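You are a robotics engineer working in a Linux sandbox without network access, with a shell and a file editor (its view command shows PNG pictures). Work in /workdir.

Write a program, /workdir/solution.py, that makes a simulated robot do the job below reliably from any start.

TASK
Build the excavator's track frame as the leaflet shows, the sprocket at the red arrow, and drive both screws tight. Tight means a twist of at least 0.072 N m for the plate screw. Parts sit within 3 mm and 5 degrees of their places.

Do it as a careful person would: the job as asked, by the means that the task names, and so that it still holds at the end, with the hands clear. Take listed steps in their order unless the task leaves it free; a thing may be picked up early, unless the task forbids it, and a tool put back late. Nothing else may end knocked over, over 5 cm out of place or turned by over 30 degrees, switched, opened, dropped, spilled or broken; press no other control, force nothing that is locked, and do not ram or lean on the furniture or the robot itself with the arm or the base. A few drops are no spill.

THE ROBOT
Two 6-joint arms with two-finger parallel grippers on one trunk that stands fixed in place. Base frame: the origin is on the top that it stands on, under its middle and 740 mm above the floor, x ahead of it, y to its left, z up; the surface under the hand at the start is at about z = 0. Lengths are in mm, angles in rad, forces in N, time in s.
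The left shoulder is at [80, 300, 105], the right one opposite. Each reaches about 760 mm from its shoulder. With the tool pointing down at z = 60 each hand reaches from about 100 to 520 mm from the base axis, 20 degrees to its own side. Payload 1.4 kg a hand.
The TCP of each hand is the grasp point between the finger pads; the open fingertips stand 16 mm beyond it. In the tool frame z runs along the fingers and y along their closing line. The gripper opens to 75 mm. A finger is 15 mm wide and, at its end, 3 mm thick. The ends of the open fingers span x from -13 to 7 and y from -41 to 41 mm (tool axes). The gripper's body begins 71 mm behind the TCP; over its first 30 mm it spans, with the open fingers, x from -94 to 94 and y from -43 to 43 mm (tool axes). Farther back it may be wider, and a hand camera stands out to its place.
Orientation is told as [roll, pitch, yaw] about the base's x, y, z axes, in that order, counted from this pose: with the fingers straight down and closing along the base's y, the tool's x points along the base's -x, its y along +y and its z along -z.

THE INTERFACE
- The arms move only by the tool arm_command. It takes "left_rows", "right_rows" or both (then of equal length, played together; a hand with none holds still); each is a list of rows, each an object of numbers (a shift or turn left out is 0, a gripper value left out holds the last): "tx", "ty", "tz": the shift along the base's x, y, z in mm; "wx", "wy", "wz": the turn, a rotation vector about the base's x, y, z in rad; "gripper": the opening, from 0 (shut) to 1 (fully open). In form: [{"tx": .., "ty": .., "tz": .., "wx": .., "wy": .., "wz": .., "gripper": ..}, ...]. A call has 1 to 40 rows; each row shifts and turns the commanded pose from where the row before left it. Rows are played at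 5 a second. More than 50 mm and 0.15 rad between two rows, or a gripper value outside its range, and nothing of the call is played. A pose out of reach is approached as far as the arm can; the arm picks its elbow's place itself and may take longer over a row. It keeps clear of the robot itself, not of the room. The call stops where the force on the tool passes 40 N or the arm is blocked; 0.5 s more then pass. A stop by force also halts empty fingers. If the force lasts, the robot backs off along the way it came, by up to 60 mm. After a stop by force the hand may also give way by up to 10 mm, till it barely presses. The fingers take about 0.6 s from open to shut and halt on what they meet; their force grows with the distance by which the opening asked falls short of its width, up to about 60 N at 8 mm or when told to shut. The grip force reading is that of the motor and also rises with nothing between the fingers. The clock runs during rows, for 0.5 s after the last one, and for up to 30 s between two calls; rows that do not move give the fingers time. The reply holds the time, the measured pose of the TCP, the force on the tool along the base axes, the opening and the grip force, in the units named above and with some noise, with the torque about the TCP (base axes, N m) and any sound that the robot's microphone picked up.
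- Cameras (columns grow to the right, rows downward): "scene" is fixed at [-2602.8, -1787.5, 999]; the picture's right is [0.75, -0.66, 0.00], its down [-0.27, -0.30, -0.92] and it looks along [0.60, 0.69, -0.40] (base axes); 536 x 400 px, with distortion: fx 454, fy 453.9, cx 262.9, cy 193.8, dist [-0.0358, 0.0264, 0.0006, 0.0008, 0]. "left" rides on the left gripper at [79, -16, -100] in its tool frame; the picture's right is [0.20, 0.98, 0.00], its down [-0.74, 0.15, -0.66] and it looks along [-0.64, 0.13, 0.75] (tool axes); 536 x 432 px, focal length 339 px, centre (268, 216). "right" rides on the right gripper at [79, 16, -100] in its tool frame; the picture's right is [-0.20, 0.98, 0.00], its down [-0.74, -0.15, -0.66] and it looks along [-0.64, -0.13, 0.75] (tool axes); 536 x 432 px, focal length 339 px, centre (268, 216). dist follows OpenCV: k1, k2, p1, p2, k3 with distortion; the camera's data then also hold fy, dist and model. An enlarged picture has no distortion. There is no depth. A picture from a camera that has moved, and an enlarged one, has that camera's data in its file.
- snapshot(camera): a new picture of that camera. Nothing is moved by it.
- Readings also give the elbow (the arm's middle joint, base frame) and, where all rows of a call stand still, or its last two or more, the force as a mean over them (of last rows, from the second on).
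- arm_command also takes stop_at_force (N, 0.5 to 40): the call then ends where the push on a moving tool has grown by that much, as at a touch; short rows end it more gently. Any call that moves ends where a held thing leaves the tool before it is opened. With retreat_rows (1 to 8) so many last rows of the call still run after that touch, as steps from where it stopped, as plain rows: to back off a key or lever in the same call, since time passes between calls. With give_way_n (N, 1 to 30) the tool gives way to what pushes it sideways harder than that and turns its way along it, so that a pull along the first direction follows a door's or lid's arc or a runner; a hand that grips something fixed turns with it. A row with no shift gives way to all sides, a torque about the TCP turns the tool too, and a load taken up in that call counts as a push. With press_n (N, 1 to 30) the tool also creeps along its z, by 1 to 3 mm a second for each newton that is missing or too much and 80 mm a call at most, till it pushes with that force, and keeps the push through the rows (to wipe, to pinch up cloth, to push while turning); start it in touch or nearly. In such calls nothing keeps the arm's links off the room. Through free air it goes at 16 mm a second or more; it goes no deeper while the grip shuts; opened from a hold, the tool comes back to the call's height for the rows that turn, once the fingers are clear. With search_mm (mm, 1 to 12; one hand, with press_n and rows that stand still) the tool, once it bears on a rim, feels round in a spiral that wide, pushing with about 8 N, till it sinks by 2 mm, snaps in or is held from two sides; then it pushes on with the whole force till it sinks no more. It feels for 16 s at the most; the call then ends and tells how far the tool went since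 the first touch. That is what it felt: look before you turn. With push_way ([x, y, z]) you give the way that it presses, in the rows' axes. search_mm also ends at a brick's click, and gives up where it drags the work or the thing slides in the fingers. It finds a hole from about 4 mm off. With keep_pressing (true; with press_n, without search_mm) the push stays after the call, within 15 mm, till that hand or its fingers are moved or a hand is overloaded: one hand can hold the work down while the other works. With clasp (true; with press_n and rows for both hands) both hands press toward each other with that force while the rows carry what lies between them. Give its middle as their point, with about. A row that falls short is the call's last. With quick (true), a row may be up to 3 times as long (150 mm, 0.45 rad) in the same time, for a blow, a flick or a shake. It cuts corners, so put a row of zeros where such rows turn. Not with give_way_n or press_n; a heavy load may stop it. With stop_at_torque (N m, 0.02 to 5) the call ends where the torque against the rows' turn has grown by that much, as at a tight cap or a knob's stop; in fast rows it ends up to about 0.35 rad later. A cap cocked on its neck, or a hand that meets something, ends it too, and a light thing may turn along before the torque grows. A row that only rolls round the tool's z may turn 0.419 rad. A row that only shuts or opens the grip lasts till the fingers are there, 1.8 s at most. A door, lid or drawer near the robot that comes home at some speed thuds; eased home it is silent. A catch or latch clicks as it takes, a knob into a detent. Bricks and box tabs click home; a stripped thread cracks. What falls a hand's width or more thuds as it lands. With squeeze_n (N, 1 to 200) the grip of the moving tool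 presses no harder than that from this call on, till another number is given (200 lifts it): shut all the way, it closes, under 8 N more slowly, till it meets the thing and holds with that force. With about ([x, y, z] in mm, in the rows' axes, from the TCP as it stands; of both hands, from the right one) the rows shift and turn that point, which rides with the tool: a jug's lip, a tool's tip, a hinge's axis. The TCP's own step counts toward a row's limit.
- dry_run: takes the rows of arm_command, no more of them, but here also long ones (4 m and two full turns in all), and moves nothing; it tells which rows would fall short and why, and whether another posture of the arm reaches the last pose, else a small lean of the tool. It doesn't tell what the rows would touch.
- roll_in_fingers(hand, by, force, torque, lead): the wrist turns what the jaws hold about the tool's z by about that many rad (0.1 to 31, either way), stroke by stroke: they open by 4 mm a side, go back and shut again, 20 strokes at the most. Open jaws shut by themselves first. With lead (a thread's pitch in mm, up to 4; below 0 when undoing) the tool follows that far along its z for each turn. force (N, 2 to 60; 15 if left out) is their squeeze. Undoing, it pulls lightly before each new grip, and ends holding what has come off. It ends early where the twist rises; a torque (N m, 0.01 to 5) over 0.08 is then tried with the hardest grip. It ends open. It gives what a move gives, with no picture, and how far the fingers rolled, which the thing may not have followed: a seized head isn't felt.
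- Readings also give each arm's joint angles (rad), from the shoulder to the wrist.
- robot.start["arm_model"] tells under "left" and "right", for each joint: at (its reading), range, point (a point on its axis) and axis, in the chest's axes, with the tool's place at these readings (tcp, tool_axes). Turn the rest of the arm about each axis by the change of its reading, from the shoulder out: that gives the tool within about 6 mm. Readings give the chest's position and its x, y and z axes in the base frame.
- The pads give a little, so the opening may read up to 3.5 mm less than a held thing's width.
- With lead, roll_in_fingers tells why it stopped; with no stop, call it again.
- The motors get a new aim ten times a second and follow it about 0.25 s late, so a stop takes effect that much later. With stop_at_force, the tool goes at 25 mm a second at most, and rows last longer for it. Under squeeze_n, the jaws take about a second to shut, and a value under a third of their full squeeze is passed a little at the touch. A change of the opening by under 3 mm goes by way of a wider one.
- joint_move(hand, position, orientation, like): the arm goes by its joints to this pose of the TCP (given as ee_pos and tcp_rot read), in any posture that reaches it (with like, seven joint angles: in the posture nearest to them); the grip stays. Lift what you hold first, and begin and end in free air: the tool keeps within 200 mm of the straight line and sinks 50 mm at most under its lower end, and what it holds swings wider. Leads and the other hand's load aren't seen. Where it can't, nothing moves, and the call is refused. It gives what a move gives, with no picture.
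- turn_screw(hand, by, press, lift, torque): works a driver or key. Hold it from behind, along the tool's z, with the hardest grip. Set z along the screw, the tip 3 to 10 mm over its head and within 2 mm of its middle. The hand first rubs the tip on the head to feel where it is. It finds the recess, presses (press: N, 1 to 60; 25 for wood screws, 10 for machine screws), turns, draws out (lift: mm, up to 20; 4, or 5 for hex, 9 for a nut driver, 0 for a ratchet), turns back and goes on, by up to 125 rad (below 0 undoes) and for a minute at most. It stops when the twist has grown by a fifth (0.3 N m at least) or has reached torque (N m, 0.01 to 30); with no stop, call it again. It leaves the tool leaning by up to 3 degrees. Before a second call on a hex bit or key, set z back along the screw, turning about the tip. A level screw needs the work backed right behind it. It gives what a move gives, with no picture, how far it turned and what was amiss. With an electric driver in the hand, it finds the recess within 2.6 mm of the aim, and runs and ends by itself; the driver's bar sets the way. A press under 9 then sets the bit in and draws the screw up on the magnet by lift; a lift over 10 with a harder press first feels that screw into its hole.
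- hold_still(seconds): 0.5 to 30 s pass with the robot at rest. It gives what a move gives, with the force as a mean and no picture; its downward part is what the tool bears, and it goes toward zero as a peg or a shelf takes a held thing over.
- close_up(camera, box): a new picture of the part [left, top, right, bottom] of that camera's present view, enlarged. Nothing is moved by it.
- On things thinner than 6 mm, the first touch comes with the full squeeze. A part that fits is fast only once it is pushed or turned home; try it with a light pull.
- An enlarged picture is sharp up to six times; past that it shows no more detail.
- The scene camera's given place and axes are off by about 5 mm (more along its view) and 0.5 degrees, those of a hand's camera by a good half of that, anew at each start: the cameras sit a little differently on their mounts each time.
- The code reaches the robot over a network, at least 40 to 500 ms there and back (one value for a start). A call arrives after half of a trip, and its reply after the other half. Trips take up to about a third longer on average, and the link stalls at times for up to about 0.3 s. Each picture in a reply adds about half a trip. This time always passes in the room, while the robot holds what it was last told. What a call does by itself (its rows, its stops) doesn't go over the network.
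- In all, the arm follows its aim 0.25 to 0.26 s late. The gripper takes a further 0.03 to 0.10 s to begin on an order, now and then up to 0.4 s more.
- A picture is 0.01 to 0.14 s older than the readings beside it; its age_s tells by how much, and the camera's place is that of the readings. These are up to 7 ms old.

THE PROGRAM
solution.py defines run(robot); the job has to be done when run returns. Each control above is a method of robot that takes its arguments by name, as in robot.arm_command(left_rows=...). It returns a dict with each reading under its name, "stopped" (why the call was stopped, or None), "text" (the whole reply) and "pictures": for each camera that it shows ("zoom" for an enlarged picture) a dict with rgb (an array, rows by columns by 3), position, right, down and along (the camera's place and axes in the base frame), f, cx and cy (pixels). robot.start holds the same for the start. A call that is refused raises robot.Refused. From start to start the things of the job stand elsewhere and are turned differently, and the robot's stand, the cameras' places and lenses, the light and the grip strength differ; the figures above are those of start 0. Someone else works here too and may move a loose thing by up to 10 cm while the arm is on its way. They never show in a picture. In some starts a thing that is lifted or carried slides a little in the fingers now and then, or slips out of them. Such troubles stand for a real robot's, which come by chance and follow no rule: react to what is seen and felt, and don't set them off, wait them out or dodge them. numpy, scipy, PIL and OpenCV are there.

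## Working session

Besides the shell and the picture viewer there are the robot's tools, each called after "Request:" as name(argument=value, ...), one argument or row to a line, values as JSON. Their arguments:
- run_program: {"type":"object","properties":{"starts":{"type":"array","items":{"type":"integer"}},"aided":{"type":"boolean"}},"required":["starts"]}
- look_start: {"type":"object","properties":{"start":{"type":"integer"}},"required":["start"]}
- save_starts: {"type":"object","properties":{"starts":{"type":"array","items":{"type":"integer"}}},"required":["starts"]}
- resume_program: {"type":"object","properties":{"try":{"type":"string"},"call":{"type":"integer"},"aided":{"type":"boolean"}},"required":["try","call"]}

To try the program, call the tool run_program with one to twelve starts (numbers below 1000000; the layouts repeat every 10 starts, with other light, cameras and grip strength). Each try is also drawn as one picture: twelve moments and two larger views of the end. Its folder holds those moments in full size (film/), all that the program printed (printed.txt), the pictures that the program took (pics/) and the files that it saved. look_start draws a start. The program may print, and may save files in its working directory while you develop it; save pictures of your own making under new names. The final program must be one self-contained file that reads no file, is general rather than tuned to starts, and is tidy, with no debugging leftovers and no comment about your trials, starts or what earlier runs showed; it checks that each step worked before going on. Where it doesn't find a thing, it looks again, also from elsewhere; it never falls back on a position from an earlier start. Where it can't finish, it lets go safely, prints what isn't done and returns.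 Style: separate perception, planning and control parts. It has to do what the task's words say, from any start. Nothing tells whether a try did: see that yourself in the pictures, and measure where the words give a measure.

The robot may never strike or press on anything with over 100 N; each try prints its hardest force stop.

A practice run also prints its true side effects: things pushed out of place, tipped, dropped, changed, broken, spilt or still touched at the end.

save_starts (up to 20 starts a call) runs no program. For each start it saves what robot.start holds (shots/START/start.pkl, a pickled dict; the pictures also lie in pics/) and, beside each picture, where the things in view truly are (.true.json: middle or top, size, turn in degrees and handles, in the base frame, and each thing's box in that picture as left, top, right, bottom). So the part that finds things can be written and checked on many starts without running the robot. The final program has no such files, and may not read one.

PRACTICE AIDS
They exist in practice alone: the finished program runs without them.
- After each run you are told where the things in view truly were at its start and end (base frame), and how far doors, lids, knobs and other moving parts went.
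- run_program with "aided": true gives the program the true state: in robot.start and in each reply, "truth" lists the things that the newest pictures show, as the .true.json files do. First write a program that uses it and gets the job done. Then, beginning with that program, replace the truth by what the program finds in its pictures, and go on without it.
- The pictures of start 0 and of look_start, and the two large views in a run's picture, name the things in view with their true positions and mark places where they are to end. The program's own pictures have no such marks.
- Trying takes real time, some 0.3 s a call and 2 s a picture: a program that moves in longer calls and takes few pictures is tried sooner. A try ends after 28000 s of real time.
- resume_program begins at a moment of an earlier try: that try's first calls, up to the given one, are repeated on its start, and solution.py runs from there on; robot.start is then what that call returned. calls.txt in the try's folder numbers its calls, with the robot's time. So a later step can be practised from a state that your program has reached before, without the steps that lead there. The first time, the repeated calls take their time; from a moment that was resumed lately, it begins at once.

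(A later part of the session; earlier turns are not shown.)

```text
UNDONE ['fitting part 8 (track roller)', 'fitting part 9 (carrier roller)', 'fitting part 10 (carrier roller)', 'laying the side plate on', 'setting screw 1', 'setting screw 2', 'driving screw 1', 'driving screw 2', 'trying screw 1 once more'] sim 2413.3 real 2788

start 36: the program ran to its end; ended at 1776 s after 1831 calls; force stops 0; side effects: none; picture: runs/047_start36/film.png
truly, at the start (base frame, mm): track frame middle [218.0, -154.0, 18.0], turned 162.0 degrees; axle bush middle [442.0, 271.0, 12.0], turned 84.0 degrees; idler wheel middle [404.0, -470.0, 10.0], turned -37.0 degrees; side plate middle [409.0, -37.0, 16.0], turned -93.0 degrees; plate screw middle [430.0, -268.0, 20.0], turned -98.0 degrees; plate screw middle [477.0, -241.0, 8.0], turned 90.0 degrees; screw block middle [428.0, -288.0, 10.0], turned -98.0 degrees; way bar (green end pushed in: it drives in; red: o middle [549.0, -359.0, 108.0], slid to 5.0 (shut -5.0, open 5.0); electric cross screwdriver middle [553.0, -360.0, 159.0], turned -108.0 degrees; electric cross screwdriver shaft middle [554.0, -360.0, 55.0], turned to -0.0 degrees (shut 0.0, open 360.0); cross screwdriver middle [529.0, -440.0, 101.0], turned -108.0 degrees; tool block middle [541.0, -400.0, 35.0], turned -108.0 degrees; box of shims middle [708.0, 297.0, 25.0], turned -88.0 degrees; box of track bolts middle [700.0, 433.0, 29.0], turned -89.0 degrees; track frame leaflet middle [662.0, -30.0, 133.0], turned -88.0 degrees
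truly, at the end (base frame, mm): track frame middle [216.0, -156.0, 18.0], turned 162.0 degrees; axle bush middle [333.0, -192.0, 17.0], turned -79.0 degrees; drive sprocket middle [333.0, -192.0, 18.0], turned -49.0 degrees; track roller middle [288.0, -157.0, 17.0], turned 121.0 degrees; track roller middle [245.0, -143.0, 17.0], turned -40.0 degrees; carrier roller middle [143.0, -153.0, 17.0], turned 24.0 degrees; carrier roller middle [276.0, -197.0, 17.0], turned 146.0 degrees; side plate middle [216.0, -156.0, 31.0], turned 162.0 degrees; plate screw middle [179.0, -154.0, 29.0], turned -57.0 degrees; plate screw middle [242.0, -175.0, 29.0], turned 90.0 degrees; cross screwdriver middle [529.0, -440.0, 101.0], turned -108.0 degrees; electric cross screwdriver middle [553.0, -360.0, 159.0], turned -108.0 degrees; screw block middle [427.0, -288.0, 10.0], turned -97.0 degrees; way bar (green end pushed in: it drives in; red: o middle [549.0, -359.0, 108.0], slid to 5.0 (shut -5.0, open 5.0); tool block middle [541.0, -400.0, 35.0], turned -108.0 degrees; electric cross screwdriver shaft middle [554.0, -360.0, 55.0], turned to -0.0 degrees (shut 0.0, open 360.0)
truly, parts that move: way bar (green end pushed in: it drives in; red: o slides from -5 (shut) to 5 (open) mm: 5 at the start, 5 to 5 on the way, 5 at the end; electric cross screwdriver shaft turns from 0 (shut) to 360 (open) degrees: -0 at the start, -0 to -0 on the way, -0 at the end
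.6 yaw 161.6 share 0.81 n 122
    fit_on_pin plate screw off [ 0.1  0.3 -0.9] lean 1.4 share 0.78 n 67
    twirl stop False twist 0.1 opening 7.8
[300][301]    fit_lying side plate [ 215.9 -154.8   30. ] lean 0.5 yaw 161.9 share 0.81 n 121
    fit_on_pin plate screw off [ 0.   0.3 -0.6] lean 1.2 share 0.70 n 60
  ! right 1727.5 stopped in row 24 (right hand): the torque grew by the amount asked; the commanded pose is now the measured one ['stopped in row 24 (right hand): the torque grew by the amount asked; the commanded pose is now the measured one']
    twirl stop True twist -0.11 opening 7.7
[302][303]    fit_lying side plate [ 217.  -155.5   29.9] lean 0.6 yaw 161.4 share 0.70 n 102
    fit_on_pin plate screw off [-0.   0.2 -1.1] lean 1.3 share 0.77 n 66
  ! right 1739.7 stopped in row 3 (right hand): the torque grew by the amount asked; the commanded pose is now the measured one ['stopped in row 3 (right hand): the torque grew by the amount asked; the commanded pose is now the measured one']
    twirl stop True twist -0.06 opening 7.7
[304][305]    fit_lying side plate [ 216.3 -155.    29.9] lean 0.6 yaw 161.6 share 0.79 n 120
    fit_on_pin plate screw off [ 0.   0.3 -0.7] lean 1.7 share 0.74 n 64
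== 16 trying screw 1 once more call 1772 sim 1744.9 real 2451
    plan_stroke 3.30
[306]    fit_lying side plate [ 215.9 -155.3   29.9] lean 0.6 yaw 161.7 share 0.84 n 169
[307][308]    fit_lying side plate [ 216.3 -155.2   29.7] lean 0.5 yaw 161.7 share 0.80 n 172
    fit_on_pin plate screw off [ 0.2  0.4 -0.8] lean 1.7 share 0.76 n 65
  ! right 1756.3 stopped in row 3 (right hand): the torque grew by the amount asked; the commanded pose is now the measured one ['stopped in row 3 (right hand): the torque grew by the amount asked; the commanded pose is now the measured one']
    twirl stop True twist -0.13 opening 7.8
[309][310]    fit_lying side plate [ 216.1 -155.2   29.8] lean 0.4 yaw 161.7 share 0.81 n 171
    fit_on_pin plate screw off [ 0.2  0.3 -0.7] lean 1.6 share 0.78 n 67
  ! right 1763.1 stopped in row 3 (right hand): the torque grew by the amount asked; the commanded pose is now the measured one ['stopped in row 3 (right hand): the torque grew by the amount asked; the commanded pose is now the measured one']
    twirl stop True twist -0.1 opening 7.5
[311][312]    fit_lying side plate [ 215.8 -155.2   29.8] lean 0.3 yaw 161.7 share 0.82 n 174
    fit_on_pin plate screw off [ 0.2  0.3 -0.8] lean 1.6 share 0.79 n 68
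UNDONE [] sim 1776.5 real 2498

start 37: the program ran to its end; ended at 2183 s after 1934 calls; force stops 0; side effects: none; picture: runs/047_start37/film.png
truly, at the start (base frame, mm): track frame middle [287.0, -234.0, 18.0], turned -104.0 degrees; idler wheel middle [140.0, -491.0, 10.0], turned -134.0 degrees; track roller middle [316.0, -463.0, 12.0], turned 94.0 degrees; carrier roller middle [374.0, -203.0, 12.0], turned 67.0 degrees; side plate middle [427.0, -185.0, 16.0], turned -90.0 degrees; plate screw middle [482.0, -304.0, 8.0], turned 100.0 degrees; plate screw middle [502.0, -330.0, 8.0], turned -45.0 degrees; screw block middle [430.0, -395.0, 10.0], turned -90.0 degrees; plate rest middle [427.0, -185.0, 7.0], turned -90.0 degrees; track frame leaflet middle [668.0, -263.0, 133.0], turned -92.0 degrees; electric cross screwdriver middle [498.0, -555.0, 159.0], turned -112.0 degrees; box of track bolts middle [700.0, 283.0, 29.0], turned -89.0 degrees; tool block middle [483.0, -595.0, 35.0], turned -112.0 degrees; cross screwdriver middle [467.0, -633.0, 101.0], turned -112.0 degrees; box of shims middle [708.0, 147.0, 25.0], turned -88.0 degrees
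truly, at the end (base frame, mm): track frame middle [292.0, -233.0, 18.0], turned -104.0 degrees; drive sprocket middle [320.0, -115.0, 18.0], turned -52.0 degrees; idler wheel middle [260.0, -350.0, 18.0], turned -156.0 degrees; track roller middle [255.0, -294.0, 17.0], turned 3.0 degrees; track roller middle [266.0, -250.0, 17.0], turned -98.0 degrees; track roller middle [277.0, -205.0, 17.0], turned 121.0 degrees; carrier roller middle [330.0, -170.0, 17.0], turned 56.0 degrees; carrier roller middle [295.0, -306.0, 17.0], turned 109.0 degrees; side plate middle [292.0, -233.0, 31.0], turned -104.0 degrees; plate screw middle [309.0, -206.0, 29.0], turned 154.0 degrees; plate screw middle [293.0, -270.0, 29.0], turned 36.0 degrees; electric cross screwdriver middle [498.0, -555.0, 159.0], turned -112.0 degrees; way bar (green end pushed in: it drives in; red: o middle [493.0, -554.0, 108.0], slid to 5.0 (shut -5.0, open 5.0); cross screwdriver middle [467.0, -633.0, 101.0], turned -112.0 degrees; screw block middle [430.0, -395.0, 10.0], turned -90.0 degrees; electric cross screwdriver shaft middle [498.0, -555.0, 55.0], turned to -0.0 degrees (shut 0.0, open 360.0)
truly, parts that move: way bar (green end pushed in: it drives in; red: o slides from -5 (shut) to 5 (open) mm: 5 at the start, 5 to 5 on the way, 5 at the end; electric cross screwdriver shaft turns from 0 (shut) to 360 (open) degrees: -0 at the start, -0 to -0 on the way, -0 at the end
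04.2 share 0.89 n 109
    fit_on_pin plate screw off [0.  0.3 0.3] lean 1.8 share 0.86 n 76
    twirl stop False twist 0.06 opening 7.8
[286][287]    fit_lying side plate [ 291.  -232.    29.8] lean 0.2 yaw -104.0 share 0.84 n 104
    fit_on_pin plate screw off [ 0.   0.3 -0.1] lean 1.8 share 0.84 n 72
  ! right 2119.7 stopped in row 22 (right hand): the torque grew by the amount asked; the commanded pose is now the measured one ['stopped in row 22 (right hand): the torque grew by the amount asked; the commanded pose is now the measured one']
    twirl stop True twist -0.07 opening 7.7
[288][289]    fit_lying side plate [ 291.4 -232.6   29.6] lean 0.2 yaw -104.2 share 0.86 n 108
    fit_on_pin plate screw off [ 0.   0.4 -0.4] lean 1.8 share 0.80 n 69
  ! right 2138.7 stopped in row 11 (right hand): the torque grew by the amount asked; the commanded pose is now the measured one ['stopped in row 11 (right hand): the torque grew by the amount asked; the commanded pose is now the measured one']
    twirl stop True twist -0.07 opening 7.8
[290][291]    fit_lying side plate [ 291.5 -231.8   29.8] lean 0.3 yaw -103.9 share 0.89 n 112
    fit_on_pin plate screw off [ 0.1  0.3 -0.6] lean 1.9 share 0.79 n 68
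== 16 trying screw 1 once more call 1894 sim 2145.4 real 2882
    plan_stroke 3.30
[292]    fit_lying side plate [ 291.7 -232.6   29.4] lean 0.3 yaw -104.1 share 0.95 n 124
[293][294]    fit_lying side plate [ 291.6 -233.1   29.5] lean 0.6 yaw -104.2 share 0.90 n 137
    fit_on_pin plate screw off [-0.1  0.3 -0.7] lean 1.9 share 0.83 n 71
  ! right 2158.7 stopped in row 3 (right hand): the torque grew by the amount asked; the commanded pose is now the measured one ['stopped in row 3 (right hand): the torque grew by the amount asked; the commanded pose is now the measured one']
    twirl stop True twist -0.12 opening 7.8
[295][296]    fit_lying side plate [ 291.6 -232.2   29.9] lean 0.7 yaw -104.0 share 0.89 n 141
    fit_on_pin plate screw off [-0.1  0.3 -0.7] lean 2.0 share 0.88 n 76
  ! right 2167.8 stopped in row 3 (right hand): the torque grew by the amount asked; the commanded pose is now the measured one ['stopped in row 3 (right hand): the torque grew by the amount asked; the commanded pose is now the measured one']
    twirl stop True twist -0.08 opening 7.8
[297][298]    fit_lying side plate [ 291.9 -232.1   29.8] lean 0.8 yaw -104.0 share 0.91 n 138
    fit_on_pin plate screw off [-0.1  0.2 -0.7] lean 2.0 share 0.80 n 69
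UNDONE [] sim 2182.5 real 2924

start 38: the program ran to its end; ended at 1563 s after 1429 calls; force stops 0; side effects: none; picture: runs/047_start38/film.png
truly, at the start (base frame, mm): track frame middle [327.0, -184.0, 18.0], turned 134.0 degrees; idler wheel middle [224.0, -236.0, 10.0], turned -29.0 degrees; track roller middle [577.0, -385.0, 12.0], turned -164.0 degrees; track roller middle [522.0, -367.0, 12.0], turned 62.0 degrees; side plate middle [338.0, -10.0, 16.0], turned -45.0 degrees; plate screw middle [395.0, -164.0, 8.0], turned 152.0 degrees; plate screw middle [472.0, -248.0, 8.0], turned 40.0 degrees; box of shims middle [326.0, 393.0, 25.0], turned -43.0 degrees; screw block middle [513.0, -187.0, 10.0], turned -45.0 degrees; box of track bolts middle [225.0, 483.0, 29.0], turned -44.0 degrees; way bar (green end pushed in: it drives in; red: o middle [649.0, -253.0, 108.0], slid to 5.0 (shut -5.0, open 5.0); electric cross screwdriver middle [652.0, -250.0, 159.0], turned -46.0 degrees; electric cross screwdriver shaft middle [653.0, -249.0, 55.0], turned to -0.0 degrees (shut 0.0, open 360.0); tool block middle [682.0, -279.0, 35.0], turned -46.0 degrees; cross screwdriver middle [711.0, -309.0, 101.0], turned -46.0 degrees; track frame leaflet middle [510.0, 48.0, 133.0], turned -51.0 degrees
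truly, at the end (base frame, mm): track frame middle [329.0, -182.0, 18.0], turned 132.0 degrees; drive sprocket middle [413.0, -270.0, 18.0], turned 113.0 degrees; side plate middle [330.0, -181.0, 31.0], turned 132.0 degrees; plate screw middle [342.0, -211.0, 29.0], turned 116.0 degrees; box of track bolts middle [225.0, 483.0, 29.0], turned -44.0 degrees; box of shims middle [326.0, 393.0, 25.0], turned -43.0 degrees
truly, parts that move: way bar (green end pushed in: it drives in; red: o slides from -5 (shut) to 5 (open) mm: 5 at the start, 5 to 5 on the way, 5 at the end; electric cross screwdriver shaft turns from 0 (shut) to 360 (open) degrees: -0 at the start, -0 to -0 on the way, -0 at the end
0.6 yaw 132.3 share 0.82 n 113
    fit_on_pin plate screw off [-0.3  0.1 -0.4] lean 1.3 share 0.77 n 66
    twirl stop False twist 0.16 opening 7.8
[213][214]    fit_lying side plate [ 328.7 -181.    29.9] lean 0.7 yaw 131.9 share 0.69 n 91
    fit_on_pin plate screw off [-0.1  0.1 -1.7] lean 0.9 share 0.80 n 67
  ! right 1508.0 stopped in row 2 (right hand): the torque grew by the amount asked; the commanded pose is now the measured one ['stopped in row 2 (right hand): the torque grew by the amount asked; the commanded pose is now the measured one']
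    twirl stop True twist -0.13 opening 7.3
[215][216]    fit_lying side plate [ 330.  -182.7   29.7] lean 0.5 yaw 131.8 share 0.82 n 106
    fit_on_pin plate screw off [-0.2  0.2 -0.7] lean 1.5 share 0.73 n 63
  ! right 1518.2 stopped in row 3 (right hand): the torque grew by the amount asked; the commanded pose is now the measured one ['stopped in row 3 (right hand): the torque grew by the amount asked; the commanded pose is now the measured one']
    twirl stop True twist -0.09 opening 7.7
[217][218]    fit_lying side plate [ 329.5 -182.    29.9] lean 0.3 yaw 131.9 share 0.83 n 111
    fit_on_pin plate screw off [-0.2  0.2 -0.7] lean 1.3 share 0.77 n 66
== 16 trying screw 1 once more call 1388 sim 1523.9 real 2337
    plan_stroke 3.30
[219]    fit_lying side plate [ 329.7 -182.3   29.3] lean 0.2 yaw 132.0 share 0.87 n 142
[220][221]    fit_lying side plate [ 329.3 -181.8   29.5] lean 0.2 yaw 132.1 share 0.84 n 148
    fit_on_pin plate screw off [-0.1  0.3 -0.7] lean 1.2 share 0.78 n 67
  ! right 1535.2 stopped in row 3 (right hand): the torque grew by the amount asked; the commanded pose is now the measured one ['stopped in row 3 (right hand): the torque grew by the amount asked; the commanded pose is now the measured one']
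    twirl stop True twist -0.06 opening 7.7
[222][223]    fit_lying side plate [ 329.8 -182.4   29.5] lean 0.1 yaw 132.0 share 0.84 n 152
    fit_on_pin plate screw off [-0.1  0.3 -0.6] lean 1.2 share 0.76 n 65
  ! right 1548.5 stopped in row 3 (right hand): the torque grew by the amount asked; the commanded pose is now the measured one ['stopped in row 3 (right hand): the torque grew by the amount asked; the commanded pose is now the measured one']
    twirl stop True twist -0.06 opening 7.4
[224][225]    fit_lying side plate [ 330.1 -182.7   29.7] lean 0.1 yaw 132.0 share 0.84 n 156
    fit_on_pin plate screw off [-0.1  0.3 -0.7] lean 1.4 share 0.72 n 62
UNDONE [] sim 1563.2 real 2393

start 39: the program ran to its end; ended at 1466 s after 1688 calls; force stops 0; side effects: tf screw2 is still touched; picture: runs/047_start39/film.png
truly, at the start (base frame, mm): track frame middle [272.0, -118.0, 18.0], turned 125.0 degrees; idler wheel middle [240.0, -368.0, 10.0], turned 5.0 degrees; track roller middle [381.0, -311.0, 12.0], turned 87.0 degrees; carrier roller middle [526.0, -351.0, 12.0], turned -80.0 degrees; side plate middle [371.0, 8.0, 16.0], turned -47.0 degrees; plate screw middle [539.0, -103.0, 8.0], turned 75.0 degrees; box of shims middle [326.0, 393.0, 25.0], turned -43.0 degrees; screw block middle [513.0, -187.0, 10.0], turned -45.0 degrees; way bar (green end pushed in: it drives in; red: o middle [645.0, -298.0, 108.0], slid to 5.0 (shut -5.0, open 5.0); electric cross screwdriver middle [646.0, -293.0, 159.0], turned -15.0 degrees; box of track bolts middle [225.0, 483.0, 29.0], turned -44.0 degrees; electric cross screwdriver shaft middle [646.0, -293.0, 55.0], turned to -0.0 degrees (shut 0.0, open 360.0); tool block middle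 [687.0, -303.0, 35.0], turned -15.0 degrees; track frame leaflet middle [524.0, 92.0, 133.0], turned -43.0 degrees; cross screwdriver middle [727.0, -314.0, 101.0], turned -15.0 degrees
truly, at the end (base frame, mm): track frame middle [272.0, -118.0, 18.0], turned 125.0 degrees; drive sprocket middle [343.0, -216.0, 18.0], turned -58.0 degrees; idler wheel middle [204.0, -16.0, 18.0], turned 134.0 degrees; track roller middle [250.0, -49.0, 17.0], turned 125.0 degrees; track roller middle [276.0, -87.0, 17.0], turned -148.0 degrees; track roller middle [328.0, -162.0, 17.0], turned -169.0 degrees; track roller middle [302.0, -125.0, 17.0], turned -58.0 degrees; carrier roller middle [295.0, -187.0, 17.0], turned -58.0 degrees; side plate middle [272.0, -118.0, 31.0], turned 125.0 degrees; plate screw middle [215.0, -461.0, 256.0], turned 178.0 degrees; box of track bolts middle [225.0, 483.0, 29.0], turned -44.0 degrees; box of shims middle [326.0, 393.0, 25.0], turned -43.0 degrees
truly, parts that move: way bar (green end pushed in: it drives in; red: o slides from -5 (shut) to 5 (open) mm: 5 at the start, 5 to 5 on the way, 5 at the end; electric cross screwdriver shaft turns from 0 (shut) to 360 (open) degrees: -0 at the start, -0 to -0 on the way, -0 at the end
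0.3 share 0.72 n 38
[202]    fit_held plate screw moved [-0.5 -0.3  0.3] lean 0.8 share 0.73 n 52
[203]    fit_lying side plate [ 271.4 -118.7   29.4] lean 1.9 yaw 124.7 share 0.95 n 266
    lower left 3.6 miss [-1.2 -1.1 -3.9] F 1.8
[204]    fit_held plate screw moved [ 0.8  0.2 -0.8] lean 0.5 share 0.69 n 38
[205]    fit_held plate screw moved [-0.4 -0.2  0.2] lean 0.7 share 0.75 n 52
[206]    fit_lying side plate [ 270.9 -118.4   29.6] lean 1.9 yaw 124.8 share 0.94 n 264
    lower left 3.0 miss [-1.5 -1.4 -3.7] F 3.9
[207]    fit_held plate screw moved [ 0.7  0.3 -0.7] lean 0.9 share 0.68 n 36
[208]    fit_held plate screw moved [-0.4 -0.3  0.2] lean 0.5 share 0.70 n 50
[209]    fit_lying side plate [ 271.1 -118.3   29.5] lean 1.9 yaw 124.8 share 0.95 n 277
[210]    fit_held plate screw moved [ 0.  -0.  -0.1] lean 0.3 share 0.77 n 55
[211]    fit_lying side plate [ 271.2 -118.3   29.6] lean 1.9 yaw 124.8 share 0.94 n 266
    lower left 2.7 miss [-0.4 -0.8 -3.3] F 5.3
[212]    fit_held plate screw moved [ 0.1  1.4 -7.1] lean 20.0 share 0.75 n 48
[213]    fit_held plate screw moved [3.4 1.2 1.5] lean 6.4 share 0.69 n 43
[214]    fit_lying side plate [ 271.  -119.7   29.4] lean 0.3 yaw 123.9 share 0.83 n 235
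[215]    fit_held plate screw moved [1.7 2.3 0.2] lean 1.5 share 0.70 n 54
[216]    fit_lying side plate [ 277.3 -119.8   29.1] lean 1.3 yaw 126.4 share 0.75 n 233
Setback in setting screw 2: the screw doesn't go into its hole
[217]    find_again [ 271.6 -119.1   29.2] lean 2.1 yaw 124.6
Setback in setting screw 2: there is no place to leave the plate screw
[218]    find_again [ 271.  -117.9   29.6] lean 2.0 yaw 124.9
Setback in setting screw 2: there is no place to leave the plate screw
[219]    find_again [ 271.5 -118.    29.4] lean 2.0 yaw 124.9
Setback in setting screw 2: there is no place to leave the plate screw
[220]    find_again [ 271.6 -119.1   29.2] lean 2.1 yaw 124.7
Setback in setting screw 2: there is no place to leave the plate screw
[221]    find_again [ 272.3 -119.3   29.5] lean 2.0 yaw 124.7
Setback in setting screw 2: there is no place to leave the plate screw
[222]    find_again [ 272.2 -119.3   29.4] lean 2.0 yaw 124.6
Setback in setting screw 2: there is no place to leave the plate screw
[223]    find_again [ 272.2 -118.9   29.2] lean 2.0 yaw 124.6
Setback in setting screw 2: there is no place to leave the plate screw
UNDONE ['setting screw 2', 'driving screw 1', 'driving screw 2', 'trying screw 1 once more'] sim 1465.5 real 2019

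start 40: the program ran to its end; ended at 1771 s after 1768 calls; force stops 0; side effects: none; picture: runs/047_start40/film.png
truly, at the start (base frame, mm): track frame middle [248.0, -177.0, 18.0], turned -95.0 degrees; idler wheel middle [312.0, -535.0, 10.0], turned -172.0 degrees; side plate middle [435.0, -186.0, 16.0], turned -93.0 degrees; plate screw middle [510.0, -309.0, 8.0], turned 112.0 degrees; plate screw middle [495.0, -361.0, 8.0], turned 136.0 degrees; screw block middle [430.0, -395.0, 10.0], turned -90.0 degrees; plate rest middle [435.0, -186.0, 7.0], turned -93.0 degrees; track frame leaflet middle [638.0, -263.0, 133.0], turned -92.0 degrees; electric cross screwdriver middle [470.0, -529.0, 159.0], turned -93.0 degrees; electric cross screwdriver shaft middle [470.0, -529.0, 55.0], turned to -0.0 degrees (shut 0.0, open 360.0); tool block middle [468.0, -571.0, 35.0], turned -93.0 degrees; box of track bolts middle [700.0, 283.0, 29.0], turned -89.0 degrees; cross screwdriver middle [466.0, -612.0, 101.0], turned -93.0 degrees; box of shims middle [708.0, 147.0, 25.0], turned -88.0 degrees
truly, at the end (base frame, mm): track frame middle [249.0, -178.0, 18.0], turned -96.0 degrees; drive sprocket middle [260.0, -56.0, 18.0], turned -3.0 degrees; idler wheel middle [233.0, -299.0, 18.0], turned 141.0 degrees; track roller middle [220.0, -244.0, 17.0], turned -169.0 degrees; track roller middle [225.0, -198.0, 17.0], turned -165.0 degrees; track roller middle [235.0, -107.0, 17.0], turned 3.0 degrees; track roller middle [230.0, -153.0, 17.0], turned -96.0 degrees; carrier roller middle [277.0, -111.0, 17.0], turned 86.0 degrees; side plate middle [249.0, -178.0, 31.0], turned -96.0 degrees; plate screw middle [262.0, -149.0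, 29.0], turned -140.0 degrees; electric cross screwdriver middle [470.0, -529.0, 159.0], turned -93.0 degrees; way bar (green end pushed in: it drives in; red: o middle [465.0, -529.0, 108.0], slid to 5.0 (shut -5.0, open 5.0); cross screwdriver middle [466.0, -612.0, 101.0], turned -93.0 degrees; electric cross screwdriver shaft middle [470.0, -529.0, 55.0], turned to -0.0 degrees (shut 0.0, open 360.0); screw block middle [430.0, -395.0, 10.0], turned -90.0 degrees; tool block middle [468.0, -571.0, 35.0], turned -93.0 degrees
truly, parts that move: electric cross screwdriver shaft turns from 0 (shut) to 360 (open) degrees: -0 at the start, -0 to -0 on the way, -0 at the end; way bar (green end pushed in: it drives in; red: o slides from -5 (shut) to 5 (open) mm: 5 at the start, 5 to 5 on the way, 5 at the end
yaw -95.5 share 0.90 n 138
    fit_on_pin plate screw off [-0.4  0.2 -0.4] lean 1.5 share 0.74 n 64
  ! right 1677.4 stopped in row 22 (right hand): the torque grew by the amount asked; the commanded pose is now the measured one ['stopped in row 22 (right hand): the torque grew by the amount asked; the commanded pose is now the measured one']
    twirl stop True twist -0.07 opening 7.6
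[253][254]    fit_lying side plate [ 250.3 -177.3   29.5] lean 0.2 yaw -95.4 share 0.90 n 137
    fit_on_pin plate screw off [-0.3  0.2 -0.6] lean 1.4 share 0.79 n 68
  ! right 1700.9 stopped in row 31 (right hand): the torque grew by the amount asked; the commanded pose is now the measured one ['stopped in row 31 (right hand): the torque grew by the amount asked; the commanded pose is now the measured one']
    twirl stop True twist -0.07 opening 7.3
[255][256]    fit_lying side plate [ 248.6 -176.4   29.3] lean 0.2 yaw -96.2 share 0.88 n 136
    fit_on_pin plate screw off [-0.4  0.2 -0.7] lean 1.6 share 0.79 n 68
== 16 trying screw 1 once more call 1694 sim 1710.1 real 2516
    plan_stroke 3.30
[257]    fit_lying side plate [ 249.  -176.7   28.9] lean 0.3 yaw -96.5 share 0.94 n 162
[258][259]    fit_lying side plate [ 248.9 -176.5   29.1] lean 0.2 yaw -96.3 share 0.88 n 167
    fit_on_pin plate screw off [-0.4  0.  -0.6] lean 1.5 share 0.79 n 68
    twirl stop False twist 0.12 opening 7.6
[260][261]    fit_lying side plate [ 249.5 -177.5   29.6] lean 0.2 yaw -96.6 share 0.88 n 167
    fit_on_pin plate screw off [-0.4  0.1 -0.8] lean 1.6 share 0.84 n 72
  ! right 1745.7 stopped in row 3 (right hand): the torque grew by the amount asked; the commanded pose is now the measured one ['stopped in row 3 (right hand): the torque grew by the amount asked; the commanded pose is now the measured one']
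    twirl stop True twist -0.1 opening 7.6
[262][263]    fit_lying side plate [ 249.1 -176.3   29.3] lean 0.2 yaw -96.3 share 0.90 n 169
    fit_on_pin plate screw off [-0.4  0.  -0.7] lean 1.5 share 0.84 n 72
  ! right 1755.3 stopped in row 3 (right hand): the torque grew by the amount asked; the commanded pose is now the measured one ['stopped in row 3 (right hand): the torque grew by the amount asked; the commanded pose is now the measured one']
    twirl stop True twist -0.05 opening 7.6
[264][265]    fit_lying side plate [ 249.5 -177.    29.1] lean 0.2 yaw -96.5 share 0.89 n 167
    fit_on_pin plate screw off [-0.4  0.  -0.6] lean 1.3 share 0.85 n 73
UNDONE [] sim 1770.8 real 2618
```

```bash
cd /workdir/runs; for s in 31 32 33 34 35 36 37 38 39 40; do echo "--- $s"; grep -h "Setback\|thud\|left the\|sound" 047_start$s/printed.txt | cut -c1-150 | sed 's/\[[0-9]*\]//g' | uniq -c | head -14; done
```

```text
--- 31
      1 Setback in fitting part 2 (axle bush): the axle bush isn't where it was seen
--- 32
      1   ! right 537.5 stopped in row 11 (right hand): the held thing left the tool; the commanded pose is now the measured one ['heard: thud', 'stopped in r
      1 Setback in fitting part 6 (track roller): the right arm stopped: stopped in row 11 (right hand): the held thing left the tool; the commanded pose is n
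--- 33
      1 Setback in fitting part 2 (axle bush): the fingers missed the axle bush
--- 34
      1   ! right 619.4 stopped in row 7 (right hand): the held thing left the tool; the commanded pose is now the measured one ['stopped in row 7 (right hand
      1 Setback in fitting part 8 (track roller): the right arm stopped: stopped in row 7 (right hand): the held thing left the tool; the commanded pose is no
      3 Setback in fitting part 8 (track roller): no track roller is to be seen
--- 35
      1 Setback in fitting part 3 (drive sprocket): the drive sprocket doesn't go over its pin
      3 Setback in fitting part 8 (track roller): no track roller is to be seen
--- 36
      1   ! right 653.8 stopped in row 7 (right hand): the held thing left the tool; the commanded pose is now the measured one ['stopped in row 7 (right hand
      1 Setback in fitting part 7 (track roller): the right arm stopped: stopped in row 7 (right hand): the held thing left the tool; the commanded pose is no
      1   ! left 779.4 stopped in row 7 (left hand): the held thing left the tool; the commanded pose is now the measured one ['stopped in row 7 (left hand): 
      1 Setback in fitting part 8 (track roller): the left arm stopped: stopped in row 7 (left hand): the held thing left the tool; the commanded pose is now 
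      1   ! right 887.4 stopped in row 2 (right hand): the held thing left the tool; the commanded pose is now the measured one ['stopped in row 2 (right hand
      1 Setback in fitting part 8 (track roller): the right arm stopped: stopped in row 2 (right hand): the held thing left the tool; the commanded pose is no
--- 37
      1   ! right 692.6 stopped in row 9 (right hand): the held thing left the tool; the commanded pose is now the measured one ['stopped in row 9 (right hand
      1 Setback in fitting part 8 (track roller): the right arm stopped: stopped in row 9 (right hand): the held thing left the tool; the commanded pose is no
      1 Setback in fitting part 8 (track roller): something is in the way at the track roller
      1   ! left 1008.3 stopped in row 7 (left hand): the held thing left the tool; the commanded pose is now the measured one ['stopped in row 7 (left hand):
      1 Setback in fitting part 8 (track roller): the left arm stopped: stopped in row 7 (left hand): the held thing left the tool; the commanded pose is now 
--- 38
--- 39
      1 Setback in setting screw 2: the screw doesn't go into its hole
      7 Setback in setting screw 2: there is no place to leave the plate screw
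--- 40
      1 Setback in fitting part 10 (carrier roller): the carrier roller isn't where it was seen
```

```bash
cd /workdir/runs; grep -v "identify none" 047_start34/printed.txt | sed -n '1,/== 1 /p' | cut -c1-200; echo ......; grep -v "identify none" 047_start34/printed.txt | sed -n '/== 7 /,$p' | cut -c1-260 | head -80
```

```text
== 0 finding the frame and the parts call 0 sim 0.0 real 0
  prepare right
[0][1][2][3][4][5]    learn [0.5 0.4 0.6 0.6 0.4 0.5 0.4] ['[ 287.6 -125.3    0. ] lean 0.0 yaw -86.1', '[446.5 -31.2  14. ] lean 0.0 yaw -89.0'] base [-7.4  0.  -0. ]
[6][7][8][9][10][11][12][13]    learn [0.8 0.3 0.7 0.7 0.5 0.7 0.6 0.3 0.4 0.6 0.3 0.7 0.7 0.3 0.5] ['[ 286.8 -124.1    0. ] lean 0.0 yaw -86.0', '[445.9 -30.6  14. ] lean 0.0 yaw -88.9'] base [-7.4  
[14][15][16][17][18]    learn [0.8 0.3 0.7 0.7 0.6 0.7 0.6 0.3 0.4 0.6 0.2 0.6 0.7 0.4 0.6 0.6 0.6 0.8 0.7 0.4] ['[ 286.6 -123.8    0. ] lean 0.0 yaw -86.0', '[445.5 -29.7  14. ] lean 0.0 yaw -88.8'] 
[19][20]    identify drive sprocket [256.8 117.6  -0.5] lean 0.1 yaw -9.0
[21]    identify track roller [324.3 190.8  -0.7] lean 0.0 yaw -0.0
[27]    identify track roller [501.1 138.8  -0.9] lean 0.0 yaw 0.0
[28]    identify carrier roller [201.9 -39.   -0.1] lean 0.3 yaw -0.0
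[30][31]    identify axle bush [ 190.5 -184.1   -0.1] lean 0.1 yaw 0.0
[32]    identify plate screw [ 502.8 -185.4   -0.5] lean 0.1 yaw -0.0
[37]    identify track roller [ 373.5 -133.4   -0.4] lean 0.0 yaw 0.0
[38]    identify axle bush [ 189.3 -245.8   -0. ] lean 0.1 yaw -0.0
[43]    identify plate screw [ 370.7 -250.9   -0.5] lean 0.0 yaw 0.0
[46]    identify track roller [ 273.8 -326.4   -0.5] lean 0.1 yaw -0.0
[49]    identify carrier roller [ 331.8 -292.    -0.2] lean 0.1 yaw 0.0
[50]    identify plate screw [ 558.7 -264.9    2.4] lean 79.7 yaw 11.0
[51][52]    identify idler wheel [ 161.7 -403.5   -0.5] lean 0.1 yaw -0.0
== 1 fitting part 1 (axle bush) call 153 sim 161.2 real 201
......
== 7 fitting part 7 (track roller) call 544 sim 526.7 real 577
    route DIRECT 10 right [324. 191.  11.] lies False pick q [1.06 0.77 1.23 0.57 1.57 0.06] yaw 62 gap 50 merit 13+10 tilt 0.60 put q [ 0.76 -0.3   2.53  0.45  1.93  0.63] gap 11 at [ 258. -149.   28.]
[102]    fit_lying track roller [325.6 190.2  -0.1] lean 0.1 yaw -0.0 share 0.93 n 130
[103]    fit_lying track roller [324.6 191.3   0.9] lean 0.1 yaw 0.0 share 0.87 n 124
    lower left -0.4 miss [ 0.5 -0.3  0.4] F -0.2
    grip opening 23.1
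[104]    fit_held track roller moved [ 2.6 -0.1  0.5] lean 1.8 share 0.83 n 98
[105]    fit_lying track frame [ 286.1 -123.3    0.5] lean 0.1 yaw -85.9 share 0.92 n 230
[106]    fit_held track roller moved [ 0.1  0.  -0.3] lean 0.4 share 0.89 n 107
[107]    fit_lying track frame [ 285.8 -123.3    0.6] lean 0.1 yaw -85.9 share 0.93 n 203
    lower left -0.6 miss [-0.3 -0.   0.6] F 0.1
    lower left -0.5 miss [-0.2  0.4  0.5] F 1.6
[108][109]    fit_lying track frame [ 285.8 -123.5    0.5] lean 0.1 yaw -86.0 share 0.92 n 311
    fit_on_pin track roller off [0.  0.  0.1] lean 0.2 share 0.89 n 126
== 8 fitting part 8 (track roller) call 620 sim 591.5 real 652
    route DIRECT 8 right [501. 139.  11.] lies False pick q [0.77 0.94 0.99 0.49 1.57 0.06] yaw 45 gap 22 merit 10+8 tilt 0.75 put q [ 0.58 -0.6   2.77  0.3   1.83  0.35] gap 10 at [ 259. -196.   27.]
[110]    fit_lying track roller [501.  139.1   0.4] lean 0.1 yaw 0.0 share 0.89 n 126
[111]    fit_lying track roller [501.6 139.    0.2] lean 0.1 yaw 0.0 share 0.77 n 112
    lower left -0.6 miss [-0.6 -0.2  0.6] F 1.7
    grip opening 23.4
  ! right 619.4 stopped in row 7 (right hand): the held thing left the tool; the commanded pose is now the measured one ['stopped in row 7 (right hand): the held thing left the tool; the commanded pose is now the measured one']
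Setback in fitting part 8 (track roller): the right arm stopped: stopped in row 7 (right hand): the held thing left the tool; the commanded pose is now the measured one
[112]    find_again [ 287.1 -124.4    0. ] lean 0.0 yaw -86.2
[113]    find_again [446.2 -31.   13.9] lean 0.2 yaw -89.0
[114][115]    identify carrier roller [510.  123.5   8. ] lean 90.0 yaw -41.0
[142]    identify plate screw [ 395.7 -318.2    2.6] lean 79.4 yaw 0.3
[157]  prepare left
[158][159][160][161][162][163]    learn [0.3 0.6 0.5 0.5 0.7 0.6 0.5 0.6] [] base [ 9.5 -0.4  0.1]
[164][165][166][167][168]    learn [0.4 0.6 0.5 0.5 0.6 0.7 0.6 0.6 4.2 1.1 0.7 0.8 0.5] [] base [ 9.5 -0.9  0.3]
[169][170][171][172][173]    learn [0.5 0.6 0.6 0.6 0.6 0.8 0.7 0.7 3.9 1.4 1.3 1.1 0.5 0.7 0.8 0.7 1.  1. ] [] base [10.2 -0.7  0.1]
[179]    identify plate screw [560.5 160.5   2.4] lean 79.8 yaw -105.5
[182]    identify plate screw [583.7 154.2   2.5] lean 79.7 yaw -105.7
[209]    identify carrier roller [672.7 274.1   7.9] lean 90.1 yaw -111.0
[212][213]Setback in fitting part 8 (track roller): no track roller is to be seen
[214]    find_again [ 286.9 -123.5    0. ] lean 0.0 yaw -86.1
[215]    find_again [446.6 -31.5  13.9] lean 0.2 yaw -89.1
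[218][219]    identify plate screw [558.5 161.4   2.4] lean 79.7 yaw -104.9
[220]    identify plate screw [560.4 160.9   2.4] lean 79.8 yaw -105.1
[221]    identify plate screw [590.3 152.8   2.2] lean 79.8 yaw -105.9
[298]Setback in fitting part 8 (track roller): no track roller is to be seen
[299]    find_again [ 287.1 -123.4    0. ] lean 0.0 yaw -86.1
[300]    find_again [445.7 -30.6  13.7] lean 0.1 yaw -89.0
[306][307]    identify plate screw [559.5 160.2   2.4] lean 79.8 yaw -105.0
[308]    identify plate screw [558.3 160.5   2.4] lean 79.7 yaw -104.9
[329]    identify plate screw [686.2 202.3  12. ] lean 0.0 yaw 0.0
[332][333]    identify plate screw [644.5 490.9   2.4] lean 79.5 yaw 89.2
[334]    identify plate screw [657.8 490.9   2.4] lean 79.6 yaw 89.3
[335]    identify plate screw [677.5 490.6   2.4] lean 79.6 yaw 90.9
[382]Setback in fitting part 8 (track roller): no track roller is to be seen
UNDONE ['fitting part 8 (track roller)', 'fitting part 9 (carrier roller)', 'fitting part 10 (carrier roller)', 'laying the side plate on', 'setting screw 1', 'setting screw 2', 'driving screw 1', 'driving screw 2', 'trying screw 1 once more'] sim 1431.7 real 
```

```bash
cd /workdir/dev; cat sh.py; python sh.py 047_start34 115,50,142,179,209,329,333,182 4 0.7
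```

```text
import sys
from dv import *; from mont import mont
d=loadrun(sys.argv[1]); a=sys.argv[2] if len(sys.argv)>2 else ':'
n=len(d['pics']); ks=[]
for part in a.split(','):
    if ':' in part: ks+=list(range(n))[slice(*[int(x) if x else None for x in part.split(':')])]
    elif part.lstrip('-').isdigit(): ks.append(int(part)%n)
    else: ks+=[k for k in range(n) if d['pics'][k]['tag'].startswith(part)]
cols=int(sys.argv[3]) if len(sys.argv)>3 else 4; sc=float(sys.argv[4]) if len(sys.argv)>4 else 0.7
mont([cv2.resize(rgb_of(d['pics'][k]),(536,432),interpolation=cv2.INTER_AREA) for k in ks],'/tmp/a.png',cols,sc,[f"{k} {d['pics'][k]['tag']}" for k in ks])
```

View /tmp/a.png

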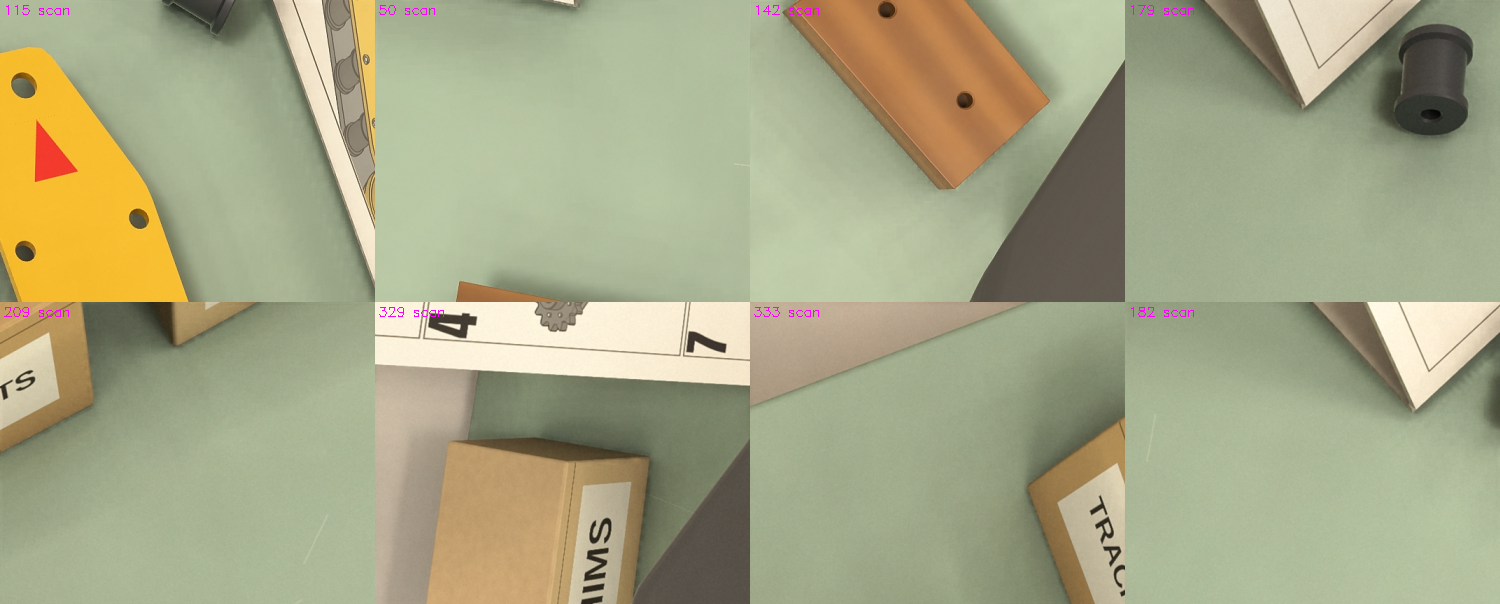

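```bash
cd /workdir/runs; sed -n '/== 12 /,$p' 047_start39/printed.txt | cut -c1-230 | head -75
```

```text
== 12 setting screw 1 call 1359 sim 1143.8 real 1454
    route DIRECT 12 right [ 540. -104.    7.] lies False pick q [0.4  0.76 1.19 0.74 1.6  0.  ] yaw 22 gap 21 merit 15+11 tilt 0.45 put q [ 0.62 -0.22  2.34  0.59  1.6  -0.  ] gap 7 at [ 274. -152.   52.]
[171]    fit_lying plate screw [ 540.5 -105.8   -1.6] lean 0.1 yaw -0.0 share 0.91 n 125
[172]    fit_lying plate screw [ 541.1 -105.8   -1.8] lean 0.2 yaw -0.1 share 0.75 n 104
    lower left -0.6 miss [ 0.  -0.1  0.6] F 1.6
    grip opening 7.6
[173]    fit_held plate screw moved [-1.2 -0.2 -1.7] lean 0.6 share 0.87 n 68
[174]    fit_lying side plate [ 271.8 -119.5   29.2] lean 1.7 yaw 124.6 share 0.94 n 275
[175]    fit_held plate screw moved [ 0.  -0.1 -0.1] lean 0.3 share 0.82 n 64
[176]    fit_lying side plate [ 271.4 -119.3   28.7] lean 1.9 yaw 124.8 share 0.94 n 273
[177]    fit_held plate screw moved [-0.7 -0.1  1.2] lean 0.4 share 0.86 n 67
[178]    fit_lying side plate [ 271.  -118.2   29.5] lean 1.8 yaw 125.1 share 0.94 n 274
[179]    fit_held plate screw moved [-0.7 -0.1  1.2] lean 0.3 share 0.91 n 71
[180]    fit_lying side plate [ 271.8 -118.8   29.7] lean 1.8 yaw 124.9 share 0.94 n 267
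[181]    fit_held plate screw moved [-0.7 -0.2  1.2] lean 0.3 share 0.87 n 69
[182]    fit_lying side plate [ 271.3 -118.9   29.3] lean 1.8 yaw 124.7 share 0.91 n 262
    lower left 3.2 miss [-1.1 -0.5 -3.5] F 6.7
[183]    fit_held plate screw moved [-0.3 -0.1  0.6] lean 0.1 share 0.75 n 43
[184][185]    fit_lying side plate [ 271.2 -118.4   29.2] lean 1.8 yaw 124.8 share 0.92 n 275
    fit_on_pin plate screw off [0.1 0.  5. ] lean 1.2 share 0.66 n 74
== 13 setting screw 2 call 1441 sim 1222.1 real 1584
    route DIRECT 10 right [ 617. -169.    7.] lies False pick q [0.25 0.85 1.09 0.61 1.6  0.  ] yaw 13 gap 26 merit 13+8 tilt 0.60 put q [ 0.85 -0.33  2.47  0.41  1.59 -0.01] gap 7 at [ 236. -101.   50.]
[186]    fit_lying plate screw [ 616.8 -169.2   -2.1] lean 0.2 yaw -0.0 share 0.88 n 123
[187]    fit_lying plate screw [ 618.2 -169.4   -1.1] lean 0.0 yaw -0.0 share 0.77 n 108
    lower left -3.4 miss [ 1.2 -0.3  3.4] F 0.4
    grip opening 7.9
[188]    fit_held plate screw moved [-0.2  0.9  0.6] lean 4.8 share 0.78 n 53
[189]    fit_lying side plate [ 272.  -119.    29.4] lean 1.8 yaw 124.6 share 0.95 n 275
[190]    fit_held plate screw moved [-0.  -0.1  0.1] lean 0.9 share 0.75 n 52
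[191]    fit_lying side plate [ 271.5 -118.8   28.8] lean 1.9 yaw 124.6 share 0.96 n 271
[192]    fit_held plate screw moved [ 0.5  0.1 -0.9] lean 1.6 share 0.69 n 48
[193]    fit_lying side plate [ 271.3 -118.4   29.5] lean 1.8 yaw 124.6 share 0.94 n 243
[194]    fit_held plate screw moved [-0.4 -0.1  0.5] lean 1.4 share 0.75 n 52
[195]    fit_lying side plate [ 271.8 -118.6   29.5] lean 1.8 yaw 124.6 share 0.95 n 260
[196]    fit_held plate screw moved [ 0.3  0.1 -0.6] lean 1.1 share 0.67 n 46
[197]    fit_lying side plate [ 272.  -119.    29.2] lean 1.8 yaw 124.5 share 0.95 n 263
    lower left 3.8 miss [-1.6 -1.8 -4.1] F 4.8
[198]    fit_held plate screw moved [ 0.7  0.2 -0.7] lean 1.0 share 0.72 n 38
[199]    fit_held plate screw moved [-0.5 -0.3  0.4] lean 0.4 share 0.74 n 52
[200]    fit_lying side plate [ 271.1 -118.4   29.5] lean 1.8 yaw 124.9 share 0.95 n 262
    lower left 3.3 miss [-1.3 -1.4 -3.7] F 3.0
[201]    fit_held plate screw moved [ 0.9  0.2 -1. ] lean 0.3 share 0.72 n 38
[202]    fit_held plate screw moved [-0.5 -0.3  0.3] lean 0.8 share 0.73 n 52
[203]    fit_lying side plate [ 271.4 -118.7   29.4] lean 1.9 yaw 124.7 share 0.95 n 266
    lower left 3.6 miss [-1.2 -1.1 -3.9] F 1.8
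[204]    fit_held plate screw moved [ 0.8  0.2 -0.8] lean 0.5 share 0.69 n 38
[205]    fit_held plate screw moved [-0.4 -0.2  0.2] lean 0.7 share 0.75 n 52
[206]    fit_lying side plate [ 270.9 -118.4   29.6] lean 1.9 yaw 124.8 share 0.94 n 264
    lower left 3.0 miss [-1.5 -1.4 -3.7] F 3.9
[207]    fit_held plate screw moved [ 0.7  0.3 -0.7] lean 0.9 share 0.68 n 36
[208]    fit_held plate screw moved [-0.4 -0.3  0.2] lean 0.5 share 0.70 n 50
[209]    fit_lying side plate [ 271.1 -118.3   29.5] lean 1.9 yaw 124.8 share 0.95 n 277
[210]    fit_held plate screw moved [ 0.  -0.  -0.1] lean 0.3 share 0.77 n 55
[211]    fit_lying side plate [ 271.2 -118.3   29.6] lean 1.9 yaw 124.8 share 0.94 n 266
    lower left 2.7 miss [-0.4 -0.8 -3.3] F 5.3
[212]    fit_held plate screw moved [ 0.1  1.4 -7.1] lean 20.0 share 0.75 n 48
[213]    fit_held plate screw moved [3.4 1.2 1.5] lean 6.4 share 0.69 n 43
[214]    fit_lying side plate [ 271.  -119.7   29.4] lean 0.3 yaw 123.9 share 0.83 n 235
[215]    fit_held plate screw moved [1.7 2.3 0.2] lean 1.5 share 0.70 n 54
[216]    fit_lying side plate [ 277.3 -119.8   29.1] lean 1.3 yaw 126.4 share 0.75 n 233
Setback in setting screw 2: the screw doesn't go into its hole
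[217]    find_again [ 271.6 -119.1   29.2] lean 2.1 yaw 124.6
Setback in setting screw 2: there is no place to leave the plate screw
[218]    find_again [ 271.  -117.9   29.6] lean 2.0 yaw 124.9
Setback in setting screw 2: there is no place to leave the plate screw
[219]    find_again [ 271.5 -118.    29.4] lean 2.0 yaw 124.9
Setback in setting screw 2: there is no place to leave the plate screw
[220]    find_again [ 271.6 -119.1   29.2] lean 2.1 yaw 124.7
Setback in setting screw 2: there is no place to leave the plate screw
[221]    find_again [ 272.3 -119.3   29.5] lean 2.0 yaw 124.7
Setback in setting screw 2: there is no place to leave the plate screw
[222]    find_again [ 272.2 -119.3   29.4] lean 2.0 yaw 124.6
Setback in setting screw 2: there is no place to leave the plate screw
[223]    find_again [ 272.2 -118.9   29.2] lean 2.0 yaw 124.6
Setback in setting screw 2: there is no place to leave the plate screw
```

```bash
cd /workdir/dev; python sh.py 047_start39 186,188,190,192,194,196,198,201,204,210,212,215 4 0.7
```

```text
(no output)
```

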